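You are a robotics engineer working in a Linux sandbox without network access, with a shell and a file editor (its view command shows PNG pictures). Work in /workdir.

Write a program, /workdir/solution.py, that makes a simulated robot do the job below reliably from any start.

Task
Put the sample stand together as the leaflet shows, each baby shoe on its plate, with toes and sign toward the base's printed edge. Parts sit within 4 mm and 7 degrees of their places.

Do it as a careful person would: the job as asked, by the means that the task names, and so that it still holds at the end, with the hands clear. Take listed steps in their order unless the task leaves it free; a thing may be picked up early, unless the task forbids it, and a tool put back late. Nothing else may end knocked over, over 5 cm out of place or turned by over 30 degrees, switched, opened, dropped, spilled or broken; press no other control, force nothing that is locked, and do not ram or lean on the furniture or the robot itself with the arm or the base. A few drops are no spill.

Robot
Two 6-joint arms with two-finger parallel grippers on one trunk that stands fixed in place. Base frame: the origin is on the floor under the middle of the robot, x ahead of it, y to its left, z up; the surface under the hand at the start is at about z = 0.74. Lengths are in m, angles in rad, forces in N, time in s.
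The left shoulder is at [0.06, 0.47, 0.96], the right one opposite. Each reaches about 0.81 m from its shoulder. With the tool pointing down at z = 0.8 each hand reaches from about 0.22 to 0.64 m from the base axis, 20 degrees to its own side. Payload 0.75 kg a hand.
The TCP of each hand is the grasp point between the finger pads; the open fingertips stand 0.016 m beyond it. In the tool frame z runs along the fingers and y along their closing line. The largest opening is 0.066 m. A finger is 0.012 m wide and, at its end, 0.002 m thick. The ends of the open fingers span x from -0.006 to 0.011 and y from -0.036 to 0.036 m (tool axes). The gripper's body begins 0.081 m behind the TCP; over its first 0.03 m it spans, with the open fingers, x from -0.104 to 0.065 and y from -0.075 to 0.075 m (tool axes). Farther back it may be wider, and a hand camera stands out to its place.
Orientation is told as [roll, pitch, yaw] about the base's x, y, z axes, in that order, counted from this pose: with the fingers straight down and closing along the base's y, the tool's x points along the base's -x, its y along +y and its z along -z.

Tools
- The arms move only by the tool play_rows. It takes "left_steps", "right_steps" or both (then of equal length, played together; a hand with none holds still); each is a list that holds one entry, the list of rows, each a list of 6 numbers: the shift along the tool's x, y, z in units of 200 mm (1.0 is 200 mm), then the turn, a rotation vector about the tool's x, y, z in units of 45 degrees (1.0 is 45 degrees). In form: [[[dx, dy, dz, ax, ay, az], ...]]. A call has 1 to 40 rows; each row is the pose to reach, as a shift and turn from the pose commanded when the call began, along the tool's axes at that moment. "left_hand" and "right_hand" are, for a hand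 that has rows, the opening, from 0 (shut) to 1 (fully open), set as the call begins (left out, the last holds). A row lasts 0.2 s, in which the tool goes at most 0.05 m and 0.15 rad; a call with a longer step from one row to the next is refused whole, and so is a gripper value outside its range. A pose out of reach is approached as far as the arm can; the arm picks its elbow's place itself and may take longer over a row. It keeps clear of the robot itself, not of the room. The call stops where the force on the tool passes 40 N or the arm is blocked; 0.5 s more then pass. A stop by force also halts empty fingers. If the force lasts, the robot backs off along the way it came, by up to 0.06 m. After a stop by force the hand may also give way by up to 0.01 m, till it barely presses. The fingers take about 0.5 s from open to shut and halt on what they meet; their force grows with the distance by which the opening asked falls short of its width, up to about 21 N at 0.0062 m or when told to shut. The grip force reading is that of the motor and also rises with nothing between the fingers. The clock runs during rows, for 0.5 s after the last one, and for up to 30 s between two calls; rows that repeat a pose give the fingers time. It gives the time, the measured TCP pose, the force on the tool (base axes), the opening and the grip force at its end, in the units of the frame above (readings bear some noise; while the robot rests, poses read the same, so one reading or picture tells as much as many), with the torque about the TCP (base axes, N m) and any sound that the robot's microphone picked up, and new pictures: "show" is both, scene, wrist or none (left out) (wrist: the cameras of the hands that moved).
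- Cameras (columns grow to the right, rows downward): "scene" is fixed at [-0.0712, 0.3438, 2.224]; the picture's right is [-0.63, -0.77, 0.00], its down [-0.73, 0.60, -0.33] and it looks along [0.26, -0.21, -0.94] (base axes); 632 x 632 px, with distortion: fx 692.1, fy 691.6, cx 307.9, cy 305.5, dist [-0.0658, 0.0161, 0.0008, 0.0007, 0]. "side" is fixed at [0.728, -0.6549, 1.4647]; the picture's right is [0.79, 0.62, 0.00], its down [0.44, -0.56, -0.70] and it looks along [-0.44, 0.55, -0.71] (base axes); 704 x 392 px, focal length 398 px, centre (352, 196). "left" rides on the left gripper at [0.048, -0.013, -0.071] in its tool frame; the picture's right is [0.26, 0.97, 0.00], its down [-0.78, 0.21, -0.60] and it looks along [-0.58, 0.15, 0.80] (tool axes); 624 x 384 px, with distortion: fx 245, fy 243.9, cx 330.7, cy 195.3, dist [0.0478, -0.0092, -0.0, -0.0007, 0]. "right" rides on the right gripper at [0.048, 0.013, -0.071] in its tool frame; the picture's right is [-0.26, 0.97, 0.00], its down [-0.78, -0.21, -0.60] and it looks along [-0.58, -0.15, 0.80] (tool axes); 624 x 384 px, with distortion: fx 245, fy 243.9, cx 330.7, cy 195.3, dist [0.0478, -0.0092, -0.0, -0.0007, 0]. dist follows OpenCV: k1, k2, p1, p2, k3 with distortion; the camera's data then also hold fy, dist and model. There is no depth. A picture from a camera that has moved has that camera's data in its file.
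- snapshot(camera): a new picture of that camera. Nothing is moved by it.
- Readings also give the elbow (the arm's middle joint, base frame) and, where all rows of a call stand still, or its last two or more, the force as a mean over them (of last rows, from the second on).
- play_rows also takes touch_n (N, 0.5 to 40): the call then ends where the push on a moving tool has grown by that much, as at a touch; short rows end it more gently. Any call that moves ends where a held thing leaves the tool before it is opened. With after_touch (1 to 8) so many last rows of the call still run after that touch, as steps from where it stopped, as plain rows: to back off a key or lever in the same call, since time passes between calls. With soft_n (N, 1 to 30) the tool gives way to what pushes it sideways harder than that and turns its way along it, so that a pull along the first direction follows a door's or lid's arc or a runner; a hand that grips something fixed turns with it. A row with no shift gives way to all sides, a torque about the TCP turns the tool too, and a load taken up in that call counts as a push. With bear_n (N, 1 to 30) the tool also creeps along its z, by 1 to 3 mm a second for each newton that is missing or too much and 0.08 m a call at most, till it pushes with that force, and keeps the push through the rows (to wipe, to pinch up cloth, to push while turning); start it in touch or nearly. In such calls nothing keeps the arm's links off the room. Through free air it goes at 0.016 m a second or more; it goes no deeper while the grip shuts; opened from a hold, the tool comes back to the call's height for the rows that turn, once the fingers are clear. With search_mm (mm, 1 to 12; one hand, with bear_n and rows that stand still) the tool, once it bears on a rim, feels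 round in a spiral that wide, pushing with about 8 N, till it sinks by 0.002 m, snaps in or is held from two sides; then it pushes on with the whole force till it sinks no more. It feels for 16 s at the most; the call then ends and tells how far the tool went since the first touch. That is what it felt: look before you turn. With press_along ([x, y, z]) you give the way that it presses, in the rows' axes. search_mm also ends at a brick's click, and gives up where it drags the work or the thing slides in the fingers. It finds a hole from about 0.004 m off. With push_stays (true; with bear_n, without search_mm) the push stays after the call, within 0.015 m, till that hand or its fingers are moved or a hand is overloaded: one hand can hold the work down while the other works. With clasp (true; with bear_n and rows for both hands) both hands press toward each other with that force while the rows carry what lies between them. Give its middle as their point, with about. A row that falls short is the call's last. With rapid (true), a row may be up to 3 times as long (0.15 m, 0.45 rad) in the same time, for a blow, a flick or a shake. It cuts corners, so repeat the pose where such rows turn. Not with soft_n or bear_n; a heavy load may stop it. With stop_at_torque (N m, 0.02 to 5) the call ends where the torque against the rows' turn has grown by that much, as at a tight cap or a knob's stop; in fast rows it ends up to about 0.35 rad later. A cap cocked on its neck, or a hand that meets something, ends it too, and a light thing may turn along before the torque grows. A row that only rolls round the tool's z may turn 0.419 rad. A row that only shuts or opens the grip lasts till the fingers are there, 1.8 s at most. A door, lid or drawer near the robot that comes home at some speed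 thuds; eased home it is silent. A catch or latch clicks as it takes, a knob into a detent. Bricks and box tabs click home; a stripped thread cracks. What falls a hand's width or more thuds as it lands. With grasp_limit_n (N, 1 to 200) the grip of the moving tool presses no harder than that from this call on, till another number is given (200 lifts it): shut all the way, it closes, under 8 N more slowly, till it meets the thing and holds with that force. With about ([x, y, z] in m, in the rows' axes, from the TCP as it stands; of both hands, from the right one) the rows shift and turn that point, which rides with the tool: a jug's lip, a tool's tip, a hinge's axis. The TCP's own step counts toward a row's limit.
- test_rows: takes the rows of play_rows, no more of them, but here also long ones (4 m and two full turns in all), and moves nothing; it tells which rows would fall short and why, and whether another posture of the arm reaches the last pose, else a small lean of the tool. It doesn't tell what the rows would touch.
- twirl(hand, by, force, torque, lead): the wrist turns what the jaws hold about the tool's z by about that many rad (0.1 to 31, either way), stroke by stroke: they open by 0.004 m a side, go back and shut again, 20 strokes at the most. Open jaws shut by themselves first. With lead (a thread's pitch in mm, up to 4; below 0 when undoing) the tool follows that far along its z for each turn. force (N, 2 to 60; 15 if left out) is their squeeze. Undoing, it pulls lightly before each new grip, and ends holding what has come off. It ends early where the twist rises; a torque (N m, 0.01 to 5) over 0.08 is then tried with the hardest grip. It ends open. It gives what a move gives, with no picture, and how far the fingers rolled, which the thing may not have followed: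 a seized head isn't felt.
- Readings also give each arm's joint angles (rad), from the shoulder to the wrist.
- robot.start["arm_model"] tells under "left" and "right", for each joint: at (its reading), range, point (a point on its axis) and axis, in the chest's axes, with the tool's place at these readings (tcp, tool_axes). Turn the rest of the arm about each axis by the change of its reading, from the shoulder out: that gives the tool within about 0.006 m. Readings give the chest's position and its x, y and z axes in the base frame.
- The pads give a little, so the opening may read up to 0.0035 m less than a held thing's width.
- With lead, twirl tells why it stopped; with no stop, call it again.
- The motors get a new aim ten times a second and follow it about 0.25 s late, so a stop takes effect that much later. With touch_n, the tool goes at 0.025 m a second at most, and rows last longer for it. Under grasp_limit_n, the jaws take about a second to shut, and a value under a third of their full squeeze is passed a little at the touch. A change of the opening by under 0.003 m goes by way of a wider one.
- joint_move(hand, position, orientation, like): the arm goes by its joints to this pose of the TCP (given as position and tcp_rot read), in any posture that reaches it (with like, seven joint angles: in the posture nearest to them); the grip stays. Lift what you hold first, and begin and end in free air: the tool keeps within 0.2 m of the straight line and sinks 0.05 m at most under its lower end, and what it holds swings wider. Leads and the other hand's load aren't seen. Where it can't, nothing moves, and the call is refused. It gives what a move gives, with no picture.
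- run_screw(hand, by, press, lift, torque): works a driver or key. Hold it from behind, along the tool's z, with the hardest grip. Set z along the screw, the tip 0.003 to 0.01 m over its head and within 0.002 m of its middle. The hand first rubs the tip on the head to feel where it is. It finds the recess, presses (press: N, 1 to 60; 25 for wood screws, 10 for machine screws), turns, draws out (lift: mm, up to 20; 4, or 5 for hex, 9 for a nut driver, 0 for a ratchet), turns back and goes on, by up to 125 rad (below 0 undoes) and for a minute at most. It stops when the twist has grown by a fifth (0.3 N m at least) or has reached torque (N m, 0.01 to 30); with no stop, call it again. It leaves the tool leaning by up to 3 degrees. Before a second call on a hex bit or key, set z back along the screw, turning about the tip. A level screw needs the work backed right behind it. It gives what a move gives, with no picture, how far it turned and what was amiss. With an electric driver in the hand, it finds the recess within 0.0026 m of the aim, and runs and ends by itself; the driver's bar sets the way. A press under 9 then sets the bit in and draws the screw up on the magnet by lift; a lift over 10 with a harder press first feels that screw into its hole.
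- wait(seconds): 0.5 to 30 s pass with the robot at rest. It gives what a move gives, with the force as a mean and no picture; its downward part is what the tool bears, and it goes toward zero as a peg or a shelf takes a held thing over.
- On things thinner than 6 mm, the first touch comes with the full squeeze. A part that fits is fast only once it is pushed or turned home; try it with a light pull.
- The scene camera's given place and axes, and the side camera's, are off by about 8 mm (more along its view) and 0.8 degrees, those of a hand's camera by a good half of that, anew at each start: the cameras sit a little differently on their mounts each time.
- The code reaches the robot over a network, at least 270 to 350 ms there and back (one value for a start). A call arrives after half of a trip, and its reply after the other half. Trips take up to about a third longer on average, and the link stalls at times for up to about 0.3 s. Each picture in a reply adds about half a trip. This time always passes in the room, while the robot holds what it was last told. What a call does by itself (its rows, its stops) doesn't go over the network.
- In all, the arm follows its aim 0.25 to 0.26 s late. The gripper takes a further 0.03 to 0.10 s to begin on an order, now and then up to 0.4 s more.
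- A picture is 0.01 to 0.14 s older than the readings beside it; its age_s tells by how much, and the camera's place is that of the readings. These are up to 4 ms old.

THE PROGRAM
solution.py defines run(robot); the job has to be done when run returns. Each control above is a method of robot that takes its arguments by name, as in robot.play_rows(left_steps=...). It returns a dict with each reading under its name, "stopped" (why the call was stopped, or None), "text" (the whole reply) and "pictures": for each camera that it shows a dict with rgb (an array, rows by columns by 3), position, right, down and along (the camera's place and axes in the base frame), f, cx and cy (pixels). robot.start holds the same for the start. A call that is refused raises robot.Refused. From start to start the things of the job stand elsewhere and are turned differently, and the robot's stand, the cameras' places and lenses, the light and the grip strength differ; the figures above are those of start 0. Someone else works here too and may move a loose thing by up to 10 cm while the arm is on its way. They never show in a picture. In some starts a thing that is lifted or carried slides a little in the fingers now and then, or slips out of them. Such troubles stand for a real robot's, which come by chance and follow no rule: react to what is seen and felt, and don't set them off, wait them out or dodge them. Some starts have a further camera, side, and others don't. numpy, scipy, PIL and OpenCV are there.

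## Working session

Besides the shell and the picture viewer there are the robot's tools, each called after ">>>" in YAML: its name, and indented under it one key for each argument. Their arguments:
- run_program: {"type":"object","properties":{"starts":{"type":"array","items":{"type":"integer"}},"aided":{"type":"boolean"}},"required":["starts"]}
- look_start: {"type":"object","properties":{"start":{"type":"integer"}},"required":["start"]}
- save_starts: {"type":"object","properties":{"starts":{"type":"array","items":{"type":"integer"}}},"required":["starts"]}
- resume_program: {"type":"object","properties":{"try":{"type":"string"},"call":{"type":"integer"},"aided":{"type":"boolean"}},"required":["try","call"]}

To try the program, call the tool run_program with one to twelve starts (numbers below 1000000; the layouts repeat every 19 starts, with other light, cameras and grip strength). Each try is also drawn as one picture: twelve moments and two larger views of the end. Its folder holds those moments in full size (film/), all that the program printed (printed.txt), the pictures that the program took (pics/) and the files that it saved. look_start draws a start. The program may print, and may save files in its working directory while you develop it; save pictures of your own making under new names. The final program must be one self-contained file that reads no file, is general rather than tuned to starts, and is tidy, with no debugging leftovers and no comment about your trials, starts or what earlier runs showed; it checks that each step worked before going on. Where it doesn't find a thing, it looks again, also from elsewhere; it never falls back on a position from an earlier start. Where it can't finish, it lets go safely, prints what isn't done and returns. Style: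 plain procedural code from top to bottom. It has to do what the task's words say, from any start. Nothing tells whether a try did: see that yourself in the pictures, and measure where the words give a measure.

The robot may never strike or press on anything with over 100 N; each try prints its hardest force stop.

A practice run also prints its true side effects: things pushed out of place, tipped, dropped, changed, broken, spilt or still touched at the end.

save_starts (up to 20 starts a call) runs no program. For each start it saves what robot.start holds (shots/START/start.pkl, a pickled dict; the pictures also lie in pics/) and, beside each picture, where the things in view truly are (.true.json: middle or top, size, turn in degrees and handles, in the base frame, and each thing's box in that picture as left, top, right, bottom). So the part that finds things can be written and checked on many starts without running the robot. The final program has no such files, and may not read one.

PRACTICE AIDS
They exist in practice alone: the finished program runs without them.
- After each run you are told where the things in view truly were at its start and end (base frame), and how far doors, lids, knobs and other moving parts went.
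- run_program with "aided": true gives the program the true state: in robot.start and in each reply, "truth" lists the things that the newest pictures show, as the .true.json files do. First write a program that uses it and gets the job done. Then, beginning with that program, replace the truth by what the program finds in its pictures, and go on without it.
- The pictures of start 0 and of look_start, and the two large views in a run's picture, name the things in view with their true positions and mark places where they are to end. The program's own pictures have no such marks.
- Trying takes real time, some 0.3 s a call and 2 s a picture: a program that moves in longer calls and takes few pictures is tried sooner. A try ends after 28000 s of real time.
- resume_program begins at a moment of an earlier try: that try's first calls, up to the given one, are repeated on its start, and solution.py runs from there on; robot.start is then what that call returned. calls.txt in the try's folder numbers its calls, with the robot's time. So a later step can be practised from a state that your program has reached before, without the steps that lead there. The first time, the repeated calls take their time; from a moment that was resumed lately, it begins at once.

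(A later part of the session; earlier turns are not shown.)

>>> run_program:
  starts: [2,3,4,12,6,8,11,13]
  aided: true

```text
start 2: the program ran to its end; ended at 1643 s after 623 calls; force stops 5, the hardest at 40 N; side effects: none; picture: runs/019_start2/film.png
truly, at the start (base frame, m): stand base middle [0.359, 0.325, 0.752], turned -107.0 degrees; short post middle [0.424, 0.58, 0.767], turned -148.0 degrees; shoe plate middle [0.408, 0.854, 0.752], turned 90.0 degrees; yellow baby shoe middle [0.598, 0.17, 0.773], turned 1.0 degrees; medium post middle [0.577, 0.607, 0.787], turned -79.0 degrees; shoe plate middle [0.258, 0.713, 0.752], turned -13.0 degrees; pink baby shoe middle [0.294, -0.159, 0.773], turned -61.0 degrees; long post middle [0.558, 0.705, 0.802], turned -79.0 degrees; shoe plate middle [0.263, 0.561, 0.752], turned -90.0 degrees; light blue baby shoe middle [0.345, -0.026, 0.773], turned -106.0 degrees; sign post middle [0.628, 0.482, 0.831], turned 1.0 degrees; purple sign middle [0.506, 0.009, 0.781], turned -87.0 degrees; shoe strap middle [0.352, -0.028, 0.79], turned to -0.0 degrees (shut 0.0, open 110.0); shoe strap middle [0.301, -0.156, 0.79], turned to -0.0 degrees (shut 0.0, open 110.0); sign block middle [0.506, 0.009, 0.749], turned -87.0 degrees; shoe strap middle [0.598, 0.177, 0.79], turned to -0.0 degrees (shut 0.0, open 110.0)
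truly, at the end (base frame, m): stand base middle [0.359, 0.325, 0.752], turned -107.0 degrees; short post middle [0.364, 0.428, 0.773], turned -17.0 degrees; shoe plate middle [0.365, 0.428, 0.799], turned 73.0 degrees; yellow baby shoe middle [0.366, 0.428, 0.839], turned 73.0 degrees; medium post middle [0.335, 0.332, 0.788], turned 163.0 degrees; shoe plate middle [0.336, 0.332, 0.829], turned 73.0 degrees; pink baby shoe middle [0.336, 0.332, 0.869], turned 72.0 degrees; long post middle [0.306, 0.236, 0.803], turned 163.0 degrees; shoe plate middle [0.306, 0.236, 0.859], turned 73.0 degrees; light blue baby shoe middle [0.308, 0.235, 0.899], turned 74.0 degrees; sign post middle [0.437, 0.301, 0.837], turned -107.0 degrees; purple sign middle [0.437, 0.301, 0.951], turned -107.0 degrees; shoe strap middle [0.358, 0.431, 0.856], turned to -0.0 degrees (shut 0.0, open 110.0); shoe strap middle [0.329, 0.334, 0.886], turned to -0.0 degrees (shut 0.0, open 110.0); shoe strap middle [0.301, 0.238, 0.916], turned to -0.0 degrees (shut 0.0, open 110.0)
truly, parts that move: shoe strap turns from 0 (shut) to 110 (open) degrees: -0 at the start, -0 to -0 on the way, -0 at the end; shoe strap turns from 0 (shut) to 110 (open) degrees: -0 at the start, -0 to -0 on the way, -0 at the end; shoe strap turns from 0 (shut) to 110 (open) degrees: -0 at the start, -0 to -0 on the way, -0 at the end; shoe strap turns from 0 (shut) to 110 (open) degrees: -0 at the start, -0 to -0 on the way, -0 at the end; shoe strap turns from 0 (shut) to 110 (open) degrees: -0 at the start, -0 to -0 on the way, -0 at the end; shoe strap turns from 0 (shut) to 110 (open) degrees: -0 at the start, -0 to -0 on the way, -0 at the end; shoe strap turns from 0 (shut) to 110 (open) degrees: -0 at the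 start, -0 to -0 on the way, -0 at the end; shoe strap turns from 0 (shut) to 110 (open) degrees: -0 at the start, -0 to -0 on the way, -0 at the end
blue shoe: the blue shoe isn't in its place
blue shoe: the high plate isn't seen where it was
blue shoe: the left hand was stopped: stopped in row 11 (left hand): the force on the tool passed its limit at 40 N (the readings are from after the stop); the commanded pose is now the measured one
blue shoe: the left hand was stopped: stopped in row 5 (left hand): the force on the tool passed its limit at 40 N (the readings are from after the stop); the commanded pose is now the measured one
blue shoe: the high plate isn't seen where it was
blue shoe: the left hand was stopped: stopped in row 7 (left hand): the force on the tool passed its limit at 40 N (the readings are from after the stop); the commanded pose is now the measured one
blue shoe: the left hand was stopped: stopped in row 9 (left hand): the force on the tool passed its limit at 40 N (the readings are from after the stop); the commanded pose is now the measured one
blue shoe: the left hand was stopped: stopped in row 6 (left hand): the force on the tool passed its limit at 40 N (the readings are from after the stop); the commanded pose is now the measured one
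blue shoe: the high plate isn't seen where it was
blue shoe: the high plate isn't seen where it was
yellow shoe: the left hand has missed the yellow shoe
the stand is put together

start 3: the program ran to its end; ended at 1254 s after 447 calls; force stops 0; side effects: none; picture: runs/019_start3/film.png
truly, at the start (base frame, m): stand base middle [0.481, 0.245, 0.752], turned -86.0 degrees; short post middle [0.623, 0.32, 0.767], turned 108.0 degrees; shoe plate middle [0.488, 0.705, 0.752], turned -3.0 degrees; yellow baby shoe middle [0.406, -0.088, 0.773], turned -83.0 degrees; medium post middle [0.599, 0.496, 0.787], turned -86.0 degrees; shoe plate middle [0.427, 0.574, 0.752], turned -87.0 degrees; pink baby shoe middle [0.459, -0.224, 0.773], turned 159.0 degrees; long post middle [0.593, 0.596, 0.802], turned -86.0 degrees; shoe plate middle [0.457, 0.463, 0.752], turned -85.0 degrees; light blue baby shoe middle [0.362, 0.02, 0.773], turned -83.0 degrees; sign post middle [0.759, 0.423, 0.831], turned -13.0 degrees; purple sign middle [0.584, -0.085, 0.781], turned -106.0 degrees; shoe strap middle [0.413, -0.088, 0.79], turned to -0.0 degrees (shut 0.0, open 110.0); shoe strap middle [0.369, 0.021, 0.79], turned to -0.0 degrees (shut 0.0, open 110.0); shoe strap middle [0.456, -0.231, 0.79], turned to -0.0 degrees (shut 0.0, open 110.0); sign block middle [0.584, -0.085, 0.749], turned -106.0 degrees
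truly, at the end (base frame, m): stand base middle [0.481, 0.245, 0.752], turned -86.0 degrees; short post middle [0.449, 0.343, 0.773], turned 4.0 degrees; shoe plate middle [0.45, 0.343, 0.799], turned 94.0 degrees; yellow baby shoe middle [0.45, 0.343, 0.839], turned 94.0 degrees; medium post middle [0.456, 0.244, 0.788], turned 94.0 degrees; shoe plate middle [0.464, 0.144, 0.859], turned 94.0 degrees; pink baby shoe middle [0.458, 0.245, 0.869], turned 94.0 degrees; long post middle [0.463, 0.144, 0.803], turned 94.0 degrees; shoe plate middle [0.457, 0.244, 0.829], turned 94.0 degrees; light blue baby shoe middle [0.464, 0.144, 0.899], turned 94.0 degrees; sign post middle [0.563, 0.251, 0.837], turned -86.0 degrees; purple sign middle [0.563, 0.25, 0.951], turned -85.0 degrees; shoe strap middle [0.442, 0.343, 0.856], turned to -0.0 degrees (shut 0.0, open 110.0); shoe strap middle [0.45, 0.244, 0.886], turned to -0.0 degrees (shut 0.0, open 110.0)
truly, parts that move: shoe strap turns from 0 (shut) to 110 (open) degrees: -0 at the start, -0 to -0 on the way, -0 at the end; shoe strap turns from 0 (shut) to 110 (open) degrees: -0 at the start, -0 to -0 on the way, -0 at the end; shoe strap turns from 0 (shut) to 110 (open) degrees: -0 at the start, -0 to -0 on the way, -0 at the end; shoe strap turns from 0 (shut) to 110 (open) degrees: -0 at the start, -0 to -0 on the way, -0 at the end; shoe strap turns from 0 (shut) to 110 (open) degrees: -0 at the start, -0 to -0 on the way, -0 at the end; shoe strap turns from 0 (shut) to 110 (open) degrees: -0 at the start, -0 to -0 on the way, -0 at the end; shoe strap turns from 0 (shut) to 110 (open) degrees: -0 at the start, -0 to -0 on the way, -0 at the end; shoe strap turns from 0 (shut) to 110 (open) degrees: -0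 at the start, -0 to -0 on the way, -0 at the end
yellow shoe: the yellow shoe isn't seen where it was
the stand is put together

start 4: the program ran to its end; ended at 1736 s after 640 calls; force stops 0; side effects: none; picture: runs/019_start4/film.png
truly, at the start (base frame, m): stand base middle [0.513, 0.208, 0.752], turned 173.0 degrees; short post middle [0.568, 0.692, 0.767], turned -108.0 degrees; shoe plate middle [0.412, 0.732, 0.752], turned 93.0 degrees; yellow baby shoe middle [0.434, -0.069, 0.773], turned -86.0 degrees; medium post middle [0.716, 0.478, 0.787], turned -81.0 degrees; shoe plate middle [0.385, 0.581, 0.752], turned 60.0 degrees; pink baby shoe middle [0.449, -0.211, 0.773], turned -135.0 degrees; long post middle [0.7, 0.577, 0.802], turned -81.0 degrees; shoe plate middle [0.552, 0.435, 0.752], turned -95.0 degrees; light blue baby shoe middle [0.386, 0.035, 0.773], turned -85.0 degrees; sign post middle [0.598, 0.589, 0.831], turned 81.0 degrees; purple sign middle [0.596, -0.082, 0.781], turned -80.0 degrees; shoe strap middle [0.441, -0.068, 0.79], turned to -0.0 degrees (shut 0.0, open 110.0); shoe strap middle [0.394, 0.035, 0.79], turned to -0.0 degrees (shut 0.0, open 110.0); shoe strap middle [0.454, -0.217, 0.79], turned to -0.0 degrees (shut 0.0, open 110.0); sign block middle [0.596, -0.082, 0.749], turned -80.0 degrees
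truly, at the end (base frame, m): stand base middle [0.513, 0.208, 0.752], turned 173.0 degrees; short post middle [0.615, 0.22, 0.773], turned -97.0 degrees; shoe plate middle [0.516, 0.232, 0.829], turned -8.0 degrees; yellow baby shoe middle [0.614, 0.218, 0.839], turned -6.0 degrees; medium post middle [0.516, 0.233, 0.788], turned 172.0 degrees; shoe plate middle [0.616, 0.219, 0.799], turned -7.0 degrees; pink baby shoe middle [0.516, 0.228, 0.869], turned -8.0 degrees; long post middle [0.417, 0.246, 0.803], turned 173.0 degrees; shoe plate middle [0.417, 0.245, 0.859], turned -7.0 degrees; light blue baby shoe middle [0.417, 0.241, 0.899], turned -7.0 degrees; sign post middle [0.502, 0.127, 0.837], turned -7.0 degrees; purple sign middle [0.504, 0.126, 0.951], turned 173.0 degrees; shoe strap middle [0.418, 0.249, 0.916], turned to -0.0 degrees (shut 0.0, open 110.0); shoe strap middle [0.517, 0.236, 0.886], turned to -0.0 degrees (shut 0.0, open 110.0)
truly, parts that move: shoe strap turns from 0 (shut) to 110 (open) degrees: -0 at the start, -0 to -0 on the way, -0 at the end; shoe strap turns from 0 (shut) to 110 (open) degrees: -0 at the start, -0 to -0 on the way, -0 at the end; shoe strap turns from 0 (shut) to 110 (open) degrees: -0 at the start, -0 to -0 on the way, -0 at the end; shoe strap turns from 0 (shut) to 110 (open) degrees: -0 at the start, -0 to -0 on the way, -0 at the end; shoe strap turns from 0 (shut) to 110 (open) degrees: -0 at the start, -0 to -0 on the way, -0 at the end; shoe strap turns from 0 (shut) to 110 (open) degrees: -0 at the start, -0 to -0 on the way, -0 at the end; shoe strap turns from 0 (shut) to 110 (open) degrees: -0 at the start, -0 to -0 on the way, -0 at the end; shoe strap turns from 0 (shut) to 110 (open) degrees: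 -0 at the start, -0 to -0 on the way, -0 at the end
middle plate: the left hand was stopped: stopped in row 9 (left hand): the held thing left the tool; the commanded pose is now the measured one
the stand is put together

start 12: the program ran to its end; ended at 1986 s after 837 calls; force stops 0; side effects: none; picture: runs/019_start12/film.png
truly, at the start (base frame, m): stand base middle [0.485, 0.173, 0.752], turned -6.0 degrees; short post middle [0.514, 0.373, 0.767], turned 85.0 degrees; shoe plate middle [0.447, 0.696, 0.752], turned -6.0 degrees; yellow baby shoe middle [0.372, -0.123, 0.773], turned -90.0 degrees; medium post middle [0.612, 0.345, 0.787], turned -93.0 degrees; shoe plate middle [0.422, 0.5, 0.752], turned -87.0 degrees; pink baby shoe middle [0.482, -0.271, 0.773], turned 39.0 degrees; long post middle [0.616, 0.445, 0.802], turned -93.0 degrees; shoe plate middle [0.348, 0.353, 0.752], turned -86.0 degrees; light blue baby shoe middle [0.374, -0.017, 0.773], turned -104.0 degrees; sign post middle [0.716, 0.532, 0.831], turned -78.0 degrees; purple sign middle [0.567, -0.07, 0.781], turned -85.0 degrees; shoe strap middle [0.379, -0.123, 0.79], turned to -0.0 degrees (shut 0.0, open 110.0); shoe strap middle [0.477, -0.265, 0.79], turned to -0.0 degrees (shut 0.0, open 110.0); shoe strap middle [0.381, -0.019, 0.79], turned to -0.0 degrees (shut 0.0, open 110.0); sign block middle [0.567, -0.07, 0.749], turned -85.0 degrees
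truly, at the end (base frame, m): stand base middle [0.485, 0.173, 0.752], turned -6.0 degrees; short post middle [0.383, 0.159, 0.773], turned -96.0 degrees; shoe plate middle [0.383, 0.159, 0.799], turned 174.0 degrees; yellow baby shoe middle [0.381, 0.156, 0.839], turned 171.0 degrees; medium post middle [0.482, 0.148, 0.788], turned 175.0 degrees; shoe plate middle [0.482, 0.149, 0.829], turned 175.0 degrees; pink baby shoe middle [0.398, -0.036, 0.773], turned -114.0 degrees; long post middle [0.582, 0.137, 0.803], turned 174.0 degrees; shoe plate middle [0.581, 0.138, 0.859], turned 175.0 degrees; light blue baby shoe middle [0.579, 0.138, 0.899], turned 173.0 degrees; sign post middle [0.494, 0.254, 0.837], turned 174.0 degrees; purple sign middle [0.567, -0.07, 0.781], turned -85.0 degrees
truly, parts that move: shoe strap turns from 0 (shut) to 110 (open) degrees: -0 at the start, -0 to -0 on the way, -0 at the end; shoe strap turns from 0 (shut) to 110 (open) degrees: -0 at the start, -0 to -0 on the way, -0 at the end; shoe strap turns from 0 (shut) to 110 (open) degrees: -0 at the start, -0 to -0 on the way, -0 at the end; shoe strap turns from 0 (shut) to 110 (open) degrees: -0 at the start, -0 to -0 on the way, -0 at the end; shoe strap turns from 0 (shut) to 110 (open) degrees: -0 at the start, -0 to -0 on the way, -0 at the end; shoe strap turns from 0 (shut) to 110 (open) degrees: -0 at the start, -0 to -0 on the way, -0 at the end; shoe strap turns from 0 (shut) to 110 (open) degrees: -0 at the start, -0 to -0 on the way, -0 at the end; shoe strap turns from 0 (shut) to 110 (open) degrees: -0 at the start, -0 to -0 on the way, -0 at the end
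medium post: the medium post doesn't go in
blue shoe: the blue shoe isn't in its place
blue shoe: the high plate isn't seen where it was
pink shoe: the pink shoe isn't in its place
pink shoe: the middle plate isn't seen where it was
pink shoe: the pink shoe isn't in its place
pink shoe: the pink shoe isn't in its place
pink shoe: the middle plate isn't seen where it was
pink shoe: the middle plate isn't seen where it was
stopped: the pink shoe won't come to its place
not in place: pink shoe, sign

start 6: the program ran to its end; ended at 1625 s after 706 calls; force stops 0; side effects: none; picture: runs/019_start6/film.png
truly, at the start (base frame, m): stand base middle [0.439, 0.109, 0.752], turned -2.0 degrees; short post middle [0.42, 0.512, 0.767], turned 58.0 degrees; shoe plate middle [0.272, 0.633, 0.752], turned -10.0 degrees; yellow baby shoe middle [0.301, -0.178, 0.773], turned -83.0 degrees; medium post middle [0.649, 0.341, 0.787], turned -59.0 degrees; shoe plate middle [0.269, 0.452, 0.752], turned -98.0 degrees; pink baby shoe middle [0.344, -0.307, 0.773], turned -72.0 degrees; long post middle [0.597, 0.426, 0.802], turned -59.0 degrees; shoe plate middle [0.27, 0.278, 0.752], turned 85.0 degrees; light blue baby shoe middle [0.294, -0.07, 0.773], turned -81.0 degrees; sign post middle [0.505, 0.606, 0.831], turned 101.0 degrees; purple sign middle [0.511, -0.161, 0.781], turned -109.0 degrees; shoe strap middle [0.351, -0.305, 0.79], turned to -0.0 degrees (shut 0.0, open 110.0); shoe strap middle [0.302, -0.069, 0.79], turned to -0.0 degrees (shut 0.0, open 110.0); shoe strap middle [0.309, -0.177, 0.79], turned to -0.0 degrees (shut 0.0, open 110.0); sign block middle [0.511, -0.161, 0.749], turned -109.0 degrees
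truly, at the end (base frame, m): stand base middle [0.44, 0.109, 0.752], turned -2.0 degrees; short post middle [0.339, 0.087, 0.773], turned 178.0 degrees; shoe plate middle [0.439, 0.084, 0.829], turned 178.0 degrees; yellow baby shoe middle [0.337, 0.09, 0.839], turned 178.0 degrees; medium post middle [0.439, 0.084, 0.788], turned -92.0 degrees; shoe plate middle [0.339, 0.088, 0.799], turned 178.0 degrees; pink baby shoe middle [0.437, 0.081, 0.869], turned -180.0 degrees; long post middle [0.539, 0.081, 0.803], turned -92.0 degrees; shoe plate middle [0.538, 0.082, 0.859], turned 179.0 degrees; light blue baby shoe middle [0.294, -0.07, 0.773], turned -81.0 degrees; sign post middle [0.442, 0.191, 0.837], turned 178.0 degrees; purple sign middle [0.511, -0.161, 0.781], turned -109.0 degrees
truly, parts that move: shoe strap turns from 0 (shut) to 110 (open) degrees: -0 at the start, -0 to -0 on the way, -0 at the end; shoe strap turns from 0 (shut) to 110 (open) degrees: -0 at the start, -0 to -0 on the way, -0 at the end; shoe strap turns from 0 (shut) to 110 (open) degrees: -0 at the start, -0 to -0 on the way, -0 at the end; shoe strap turns from 0 (shut) to 110 (open) degrees: -0 at the start, -0 to -0 on the way, -0 at the end; shoe strap turns from 0 (shut) to 110 (open) degrees: 0.1 at the start, 0.1 to 0.1 on the way, 0.1 at the end; shoe strap turns from 0 (shut) to 110 (open) degrees: 0.1 at the start, 0.1 to 0.1 on the way, 0.1 at the end; shoe strap turns from 0 (shut) to 110 (open) degrees: 0.1 at the start, 0.1 to 0.1 on the way, 0.1 at the end; shoe strap turns from 0 (shut) to 110 (open) degrees: 0.1 at the start, 0.1 to 0.1 on the way, 0.1 at the end
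yellow shoe: the low plate isn't seen where it was
pink shoe: the pink shoe isn't in its place
pink shoe: the pink shoe isn't in its place
pink shoe: the middle plate isn't seen where it was
pink shoe: the pink shoe isn't in its place
pink shoe: the pink shoe isn't in its place
pink shoe: the middle plate isn't seen where it was
pink shoe: the middle plate isn't seen where it was
pink shoe: the middle plate isn't seen where it was
pink shoe: the pink shoe isn't in its place
stopped: the pink shoe won't come to its place
not in place: pink shoe, blue shoe, sign

start 8: the program ran to its end; ended at 2688 s after 1075 calls; force stops 5, the hardest at 45 N; side effects: none; picture: runs/019_start8/film.png
truly, at the start (base frame, m): stand base middle [0.49, 0.189, 0.752], turned -13.0 degrees; short post middle [0.788, 0.308, 0.767], turned -57.0 degrees; shoe plate middle [0.463, 0.686, 0.752], turned 121.0 degrees; yellow baby shoe middle [0.402, -0.125, 0.773], turned -90.0 degrees; medium post middle [0.595, 0.445, 0.787], turned -90.0 degrees; shoe plate middle [0.459, 0.549, 0.752], turned -112.0 degrees; pink baby shoe middle [0.467, -0.244, 0.773], turned -79.0 degrees; long post middle [0.595, 0.545, 0.802], turned -90.0 degrees; shoe plate middle [0.435, 0.4, 0.752], turned -77.0 degrees; light blue baby shoe middle [0.441, 0.0, 0.773], turned -85.0 degrees; sign post middle [0.763, 0.42, 0.831], turned -6.0 degrees; purple sign middle [0.631, -0.092, 0.781], turned -76.0 degrees; shoe strap middle [0.41, -0.125, 0.79], turned to -0.0 degrees (shut 0.0, open 110.0); shoe strap middle [0.449, 0.001, 0.79], turned to -0.0 degrees (shut 0.0, open 110.0); shoe strap middle [0.475, -0.243, 0.79], turned to -0.0 degrees (shut 0.0, open 110.0);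 sign block middle [0.631, -0.092, 0.749], turned -76.0 degrees
truly, at the end (base frame, m): stand base middle [0.491, 0.189, 0.752], turned -13.0 degrees; short post middle [0.388, 0.187, 0.773], turned 167.0 degrees; shoe plate middle [0.582, 0.142, 0.859], turned 167.0 degrees; yellow baby shoe middle [0.392, 0.181, 0.839], turned 167.0 degrees; medium post middle [0.485, 0.164, 0.788], turned 167.0 degrees; shoe plate middle [0.387, 0.188, 0.799], turned 167.0 degrees; pink baby shoe middle [0.486, 0.166, 0.869], turned 167.0 degrees; long post middle [0.583, 0.142, 0.803], turned 167.0 degrees; shoe plate middle [0.485, 0.165, 0.829], turned 167.0 degrees; light blue baby shoe middle [0.584, 0.145, 0.899], turned 168.0 degrees; sign post middle [0.51, 0.268, 0.837], turned -13.0 degrees; purple sign middle [0.51, 0.268, 0.951], turned -13.0 degrees
truly, parts that move: shoe strap turns from 0 (shut) to 110 (open) degrees: -0 at the start, -0 to -0 on the way, -0 at the end; shoe strap turns from 0 (shut) to 110 (open) degrees: -0 at the start, -0 to -0 on the way, -0 at the end; shoe strap turns from 0 (shut) to 110 (open) degrees: -0 at the start, -0 to -0 on the way, -0 at the end; shoe strap turns from 0 (shut) to 110 (open) degrees: -0 at the start, -0 to -0 on the way, -0 at the end; shoe strap turns from 0 (shut) to 110 (open) degrees: -0 at the start, -0 to -0 on the way, -0 at the end; shoe strap turns from 0 (shut) to 110 (open) degrees: -0 at the start, -0 to -0 on the way, -0 at the end; shoe strap turns from 0 (shut) to 110 (open) degrees: -0 at the start, -0 to -0 on the way, -0 at the end; shoe strap turns from 0 (shut) to 110 (open) degrees: -0 at the start, -0 to -0 on the way, -0 at the end
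high plate: the high plate doesn't go in
yellow shoe: the yellow shoe isn't in its place
pink shoe: the middle plate isn't seen where it was
pink shoe: the pink shoe isn't in its place
pink shoe: the pink shoe isn't in its place
pink shoe: the middle plate isn't seen where it was
yellow shoe: the low plate isn't seen where it was
yellow shoe: the left hand was stopped: stopped in row 9 (left hand): the force on the tool passed its limit at 45 N (the readings are from after the stop); the commanded pose is now the measured one
yellow shoe: the left hand was stopped: stopped in row 9 (left hand): the force on the tool passed its limit at 44 N (the readings are from after the stop); the commanded pose is now the measured one
yellow shoe: the left hand was stopped: stopped in row 10 (left hand): the force on the tool passed its limit at 41 N (the readings are from after the stop); the commanded pose is now the measured one
yellow shoe: the left hand was stopped: stopped in row 9 (left hand): the force on the tool passed its limit at 43 N (the readings are from after the stop); the commanded pose is now the measured one
yellow shoe: the left hand was stopped: stopped in row 12 (left hand): the force on the tool passed its limit at 41 N (the readings are from after the stop); the commanded pose is now the measured one
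yellow shoe: the low plate isn't seen where it was
yellow shoe: the low plate isn't seen where it was
not in place: yellow shoe, blue shoe

start 11: the program ran to its end; ended at 2013 s after 787 calls; force stops 0; side effects: none; picture: runs/019_start11/film.png
truly, at the start (base frame, m): stand base middle [0.491, 0.26, 0.752], turned -96.0 degrees; short post middle [0.51, 0.49, 0.767], turned -30.0 degrees; shoe plate middle [0.386, 0.7, 0.752], turned -163.0 degrees; yellow baby shoe middle [0.365, -0.098, 0.773], turned -78.0 degrees; medium post middle [0.572, 0.536, 0.787], turned -96.0 degrees; shoe plate middle [0.386, 0.5, 0.752], turned -115.0 degrees; pink baby shoe middle [0.455, -0.264, 0.773], turned -121.0 degrees; long post middle [0.584, 0.635, 0.802], turned -96.0 degrees; shoe plate middle [0.699, 0.339, 0.752], turned 4.0 degrees; light blue baby shoe middle [0.394, 0.02, 0.773], turned -91.0 degrees; sign post middle [0.565, 0.466, 0.831], turned -122.0 degrees; purple sign middle [0.546, -0.085, 0.781], turned -67.0 degrees; shoe strap middle [0.373, -0.097, 0.79], turned to -0.0 degrees (shut 0.0, open 110.0); shoe strap middle [0.402, 0.019, 0.79], turned to -0.0 degrees (shut 0.0, open 110.0); shoe strap middle [0.461, -0.268, 0.79], turned to -0.0 degrees (shut 0.0, open 110.0); sign block middle [0.546, -0.085, 0.749], turned -67.0 degrees
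truly, at the end (base frame, m): stand base middle [0.491, 0.26, 0.752], turned -96.0 degrees; short post middle [0.477, 0.361, 0.773], turned 84.0 degrees; shoe plate middle [0.478, 0.362, 0.799], turned 84.0 degrees; yellow baby shoe middle [0.481, 0.361, 0.839], turned 84.0 degrees; medium post middle [0.466, 0.262, 0.788], turned 174.0 degrees; shoe plate middle [0.467, 0.263, 0.829], turned 85.0 degrees; pink baby shoe middle [0.469, 0.263, 0.869], turned 85.0 degrees; long post middle [0.457, 0.162, 0.803], turned 84.0 degrees; shoe plate middle [0.458, 0.163, 0.859], turned 84.0 degrees; light blue baby shoe middle [0.459, 0.163, 0.899], turned 84.0 degrees; sign post middle [0.573, 0.251, 0.837], turned 84.0 degrees; purple sign middle [0.573, 0.25, 0.951], turned -96.0 degrees; shoe strap middle [0.473, 0.362, 0.856], turned to -0.0 degrees (shut 0.0, open 110.0); shoe strap middle [0.462, 0.263, 0.886], turned to -0.0 degrees (shut 0.0, open 110.0); shoe strap middle [0.452, 0.164, 0.916], turned to -0.0 degrees (shut 0.0, open 110.0); post rack middle [0.58, 0.611, 0.75], turned -97.0 degrees
truly, parts that move: shoe strap turns from 0 (shut) to 110 (open) degrees: -0 at the start, -0 to -0 on the way, -0 at the end; shoe strap turns from 0 (shut) to 110 (open) degrees: -0 at the start, -0 to -0 on the way, -0 at the end; shoe strap turns from 0 (shut) to 110 (open) degrees: -0 at the start, -0 to -0 on the way, -0 at the end; shoe strap turns from 0 (shut) to 110 (open) degrees: -0 at the start, -0 to -0 on the way, -0 at the end; shoe strap turns from 0 (shut) to 110 (open) degrees: -0 at the start, -0 to -0 on the way, -0 at the end; shoe strap turns from 0 (shut) to 110 (open) degrees: -0 at the start, -0 to -0 on the way, -0 at the end; shoe strap turns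 from 0 (shut) to 110 (open) degrees: -0 at the start, -0 to -0 on the way, -0 at the end; shoe strap turns from 0 (shut) to 110 (open) degrees: -0 at the start, -0 to -0 on the way, -0 at the end
sign post: the sign post doesn't go in
pink shoe: the pink shoe isn't in its place
pink shoe: the middle plate isn't seen where it was
pink shoe: the pink shoe isn't in its place
pink shoe: the pink shoe isn't in its place
pink shoe: the pink shoe isn't in its place
pink shoe: the pink shoe isn't in its place
the stand is put together

start 13: the program ran to its end; ended at 1722 s after 590 calls; force stops 0; side effects: none; picture: runs/019_start13/film.png
truly, at the start (base frame, m): stand base middle [0.499, 0.201, 0.752], turned 10.0 degrees; short post middle [0.279, 0.275, 0.767], turned 82.0 degrees; shoe plate middle [0.373, 0.678, 0.752], turned 127.0 degrees; yellow baby shoe middle [0.41, -0.058, 0.773], turned -83.0 degrees; medium post middle [0.624, 0.402, 0.787], turned -55.0 degrees; shoe plate middle [0.313, 0.518, 0.752], turned -95.0 degrees; pink baby shoe middle [0.486, -0.253, 0.773], turned 177.0 degrees; long post middle [0.567, 0.484, 0.802], turned -55.0 degrees; shoe plate middle [0.401, 0.423, 0.752], turned -97.0 degrees; light blue baby shoe middle [0.409, 0.029, 0.773], turned -89.0 degrees; sign post middle [0.526, 0.643, 0.831], turned -24.0 degrees; purple sign middle [0.541, -0.02, 0.781], turned -116.0 degrees; shoe strap middle [0.417, -0.057, 0.79], turned to -0.0 degrees (shut 0.0, open 110.0); shoe strap middle [0.416, 0.029, 0.79], turned to -0.0 degrees (shut 0.0, open 110.0); shoe strap middle [0.485, -0.261, 0.79], turned to -0.0 degrees (shut 0.0, open 110.0); sign block middle [0.541, -0.02, 0.749], turned -116.0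 degrees
truly, at the end (base frame, m): stand base middle [0.499, 0.201, 0.752], turned 10.0 degrees; short post middle [0.405, 0.159, 0.773], turned 100.0 degrees; shoe plate middle [0.405, 0.16, 0.799], turned -170.0 degrees; yellow baby shoe middle [0.404, 0.157, 0.839], turned -175.0 degrees; medium post middle [0.503, 0.176, 0.788], turned -80.0 degrees; shoe plate middle [0.601, 0.194, 0.859], turned -170.0 degrees; pink baby shoe middle [0.486, -0.253, 0.773], turned 177.0 degrees; long post middle [0.602, 0.193, 0.803], turned -80.0 degrees; shoe plate middle [0.503, 0.177, 0.829], turned -170.0 degrees; light blue baby shoe middle [0.605, 0.097, 0.794], turned -161.0 degrees; sign post middle [0.485, 0.281, 0.837], turned 9.0 degrees; purple sign middle [0.541, -0.02, 0.781], turned -116.0 degrees
truly, parts that move: shoe strap turns from 0 (shut) to 110 (open) degrees: -0 at the start, -0 to -0 on the way, -0 at the end; shoe strap turns from 0 (shut) to 110 (open) degrees: -0 at the start, -0 to -0 on the way, -0 at the end; shoe strap turns from 0 (shut) to 110 (open) degrees: -0 at the start, -0 to -0 on the way, -0 at the end; shoe strap turns from 0 (shut) to 110 (open) degrees: -0 at the start, -0 to -0 on the way, -0 at the end; shoe strap turns from 0 (shut) to 110 (open) degrees: -0 at the start, -0 to -0 on the way, -0 at the end; shoe strap turns from 0 (shut) to 110 (open) degrees: -0 at the start, -0 to -0 on the way, -0 at the end; shoe strap turns from 0 (shut) to 110 (open) degrees: -0 at the start, -0 to -0 on the way, -0 at the end; shoe strap turns from 0 (shut) to 110 (open) degrees: -0 at the start, -0 to -0 on the way, -0 at the end
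sign post: the sign post isn't seen where it was
yellow shoe: the yellow shoe isn't in its place
yellow shoe: the yellow shoe isn't in its place
blue shoe: the blue shoe isn't seen where it was
blue shoe: the blue shoe isn't in its place
blue shoe: the blue shoe isn't seen where it was
stopped: the blue shoe can't be found
not in place: pink shoe, blue shoe, sign
```

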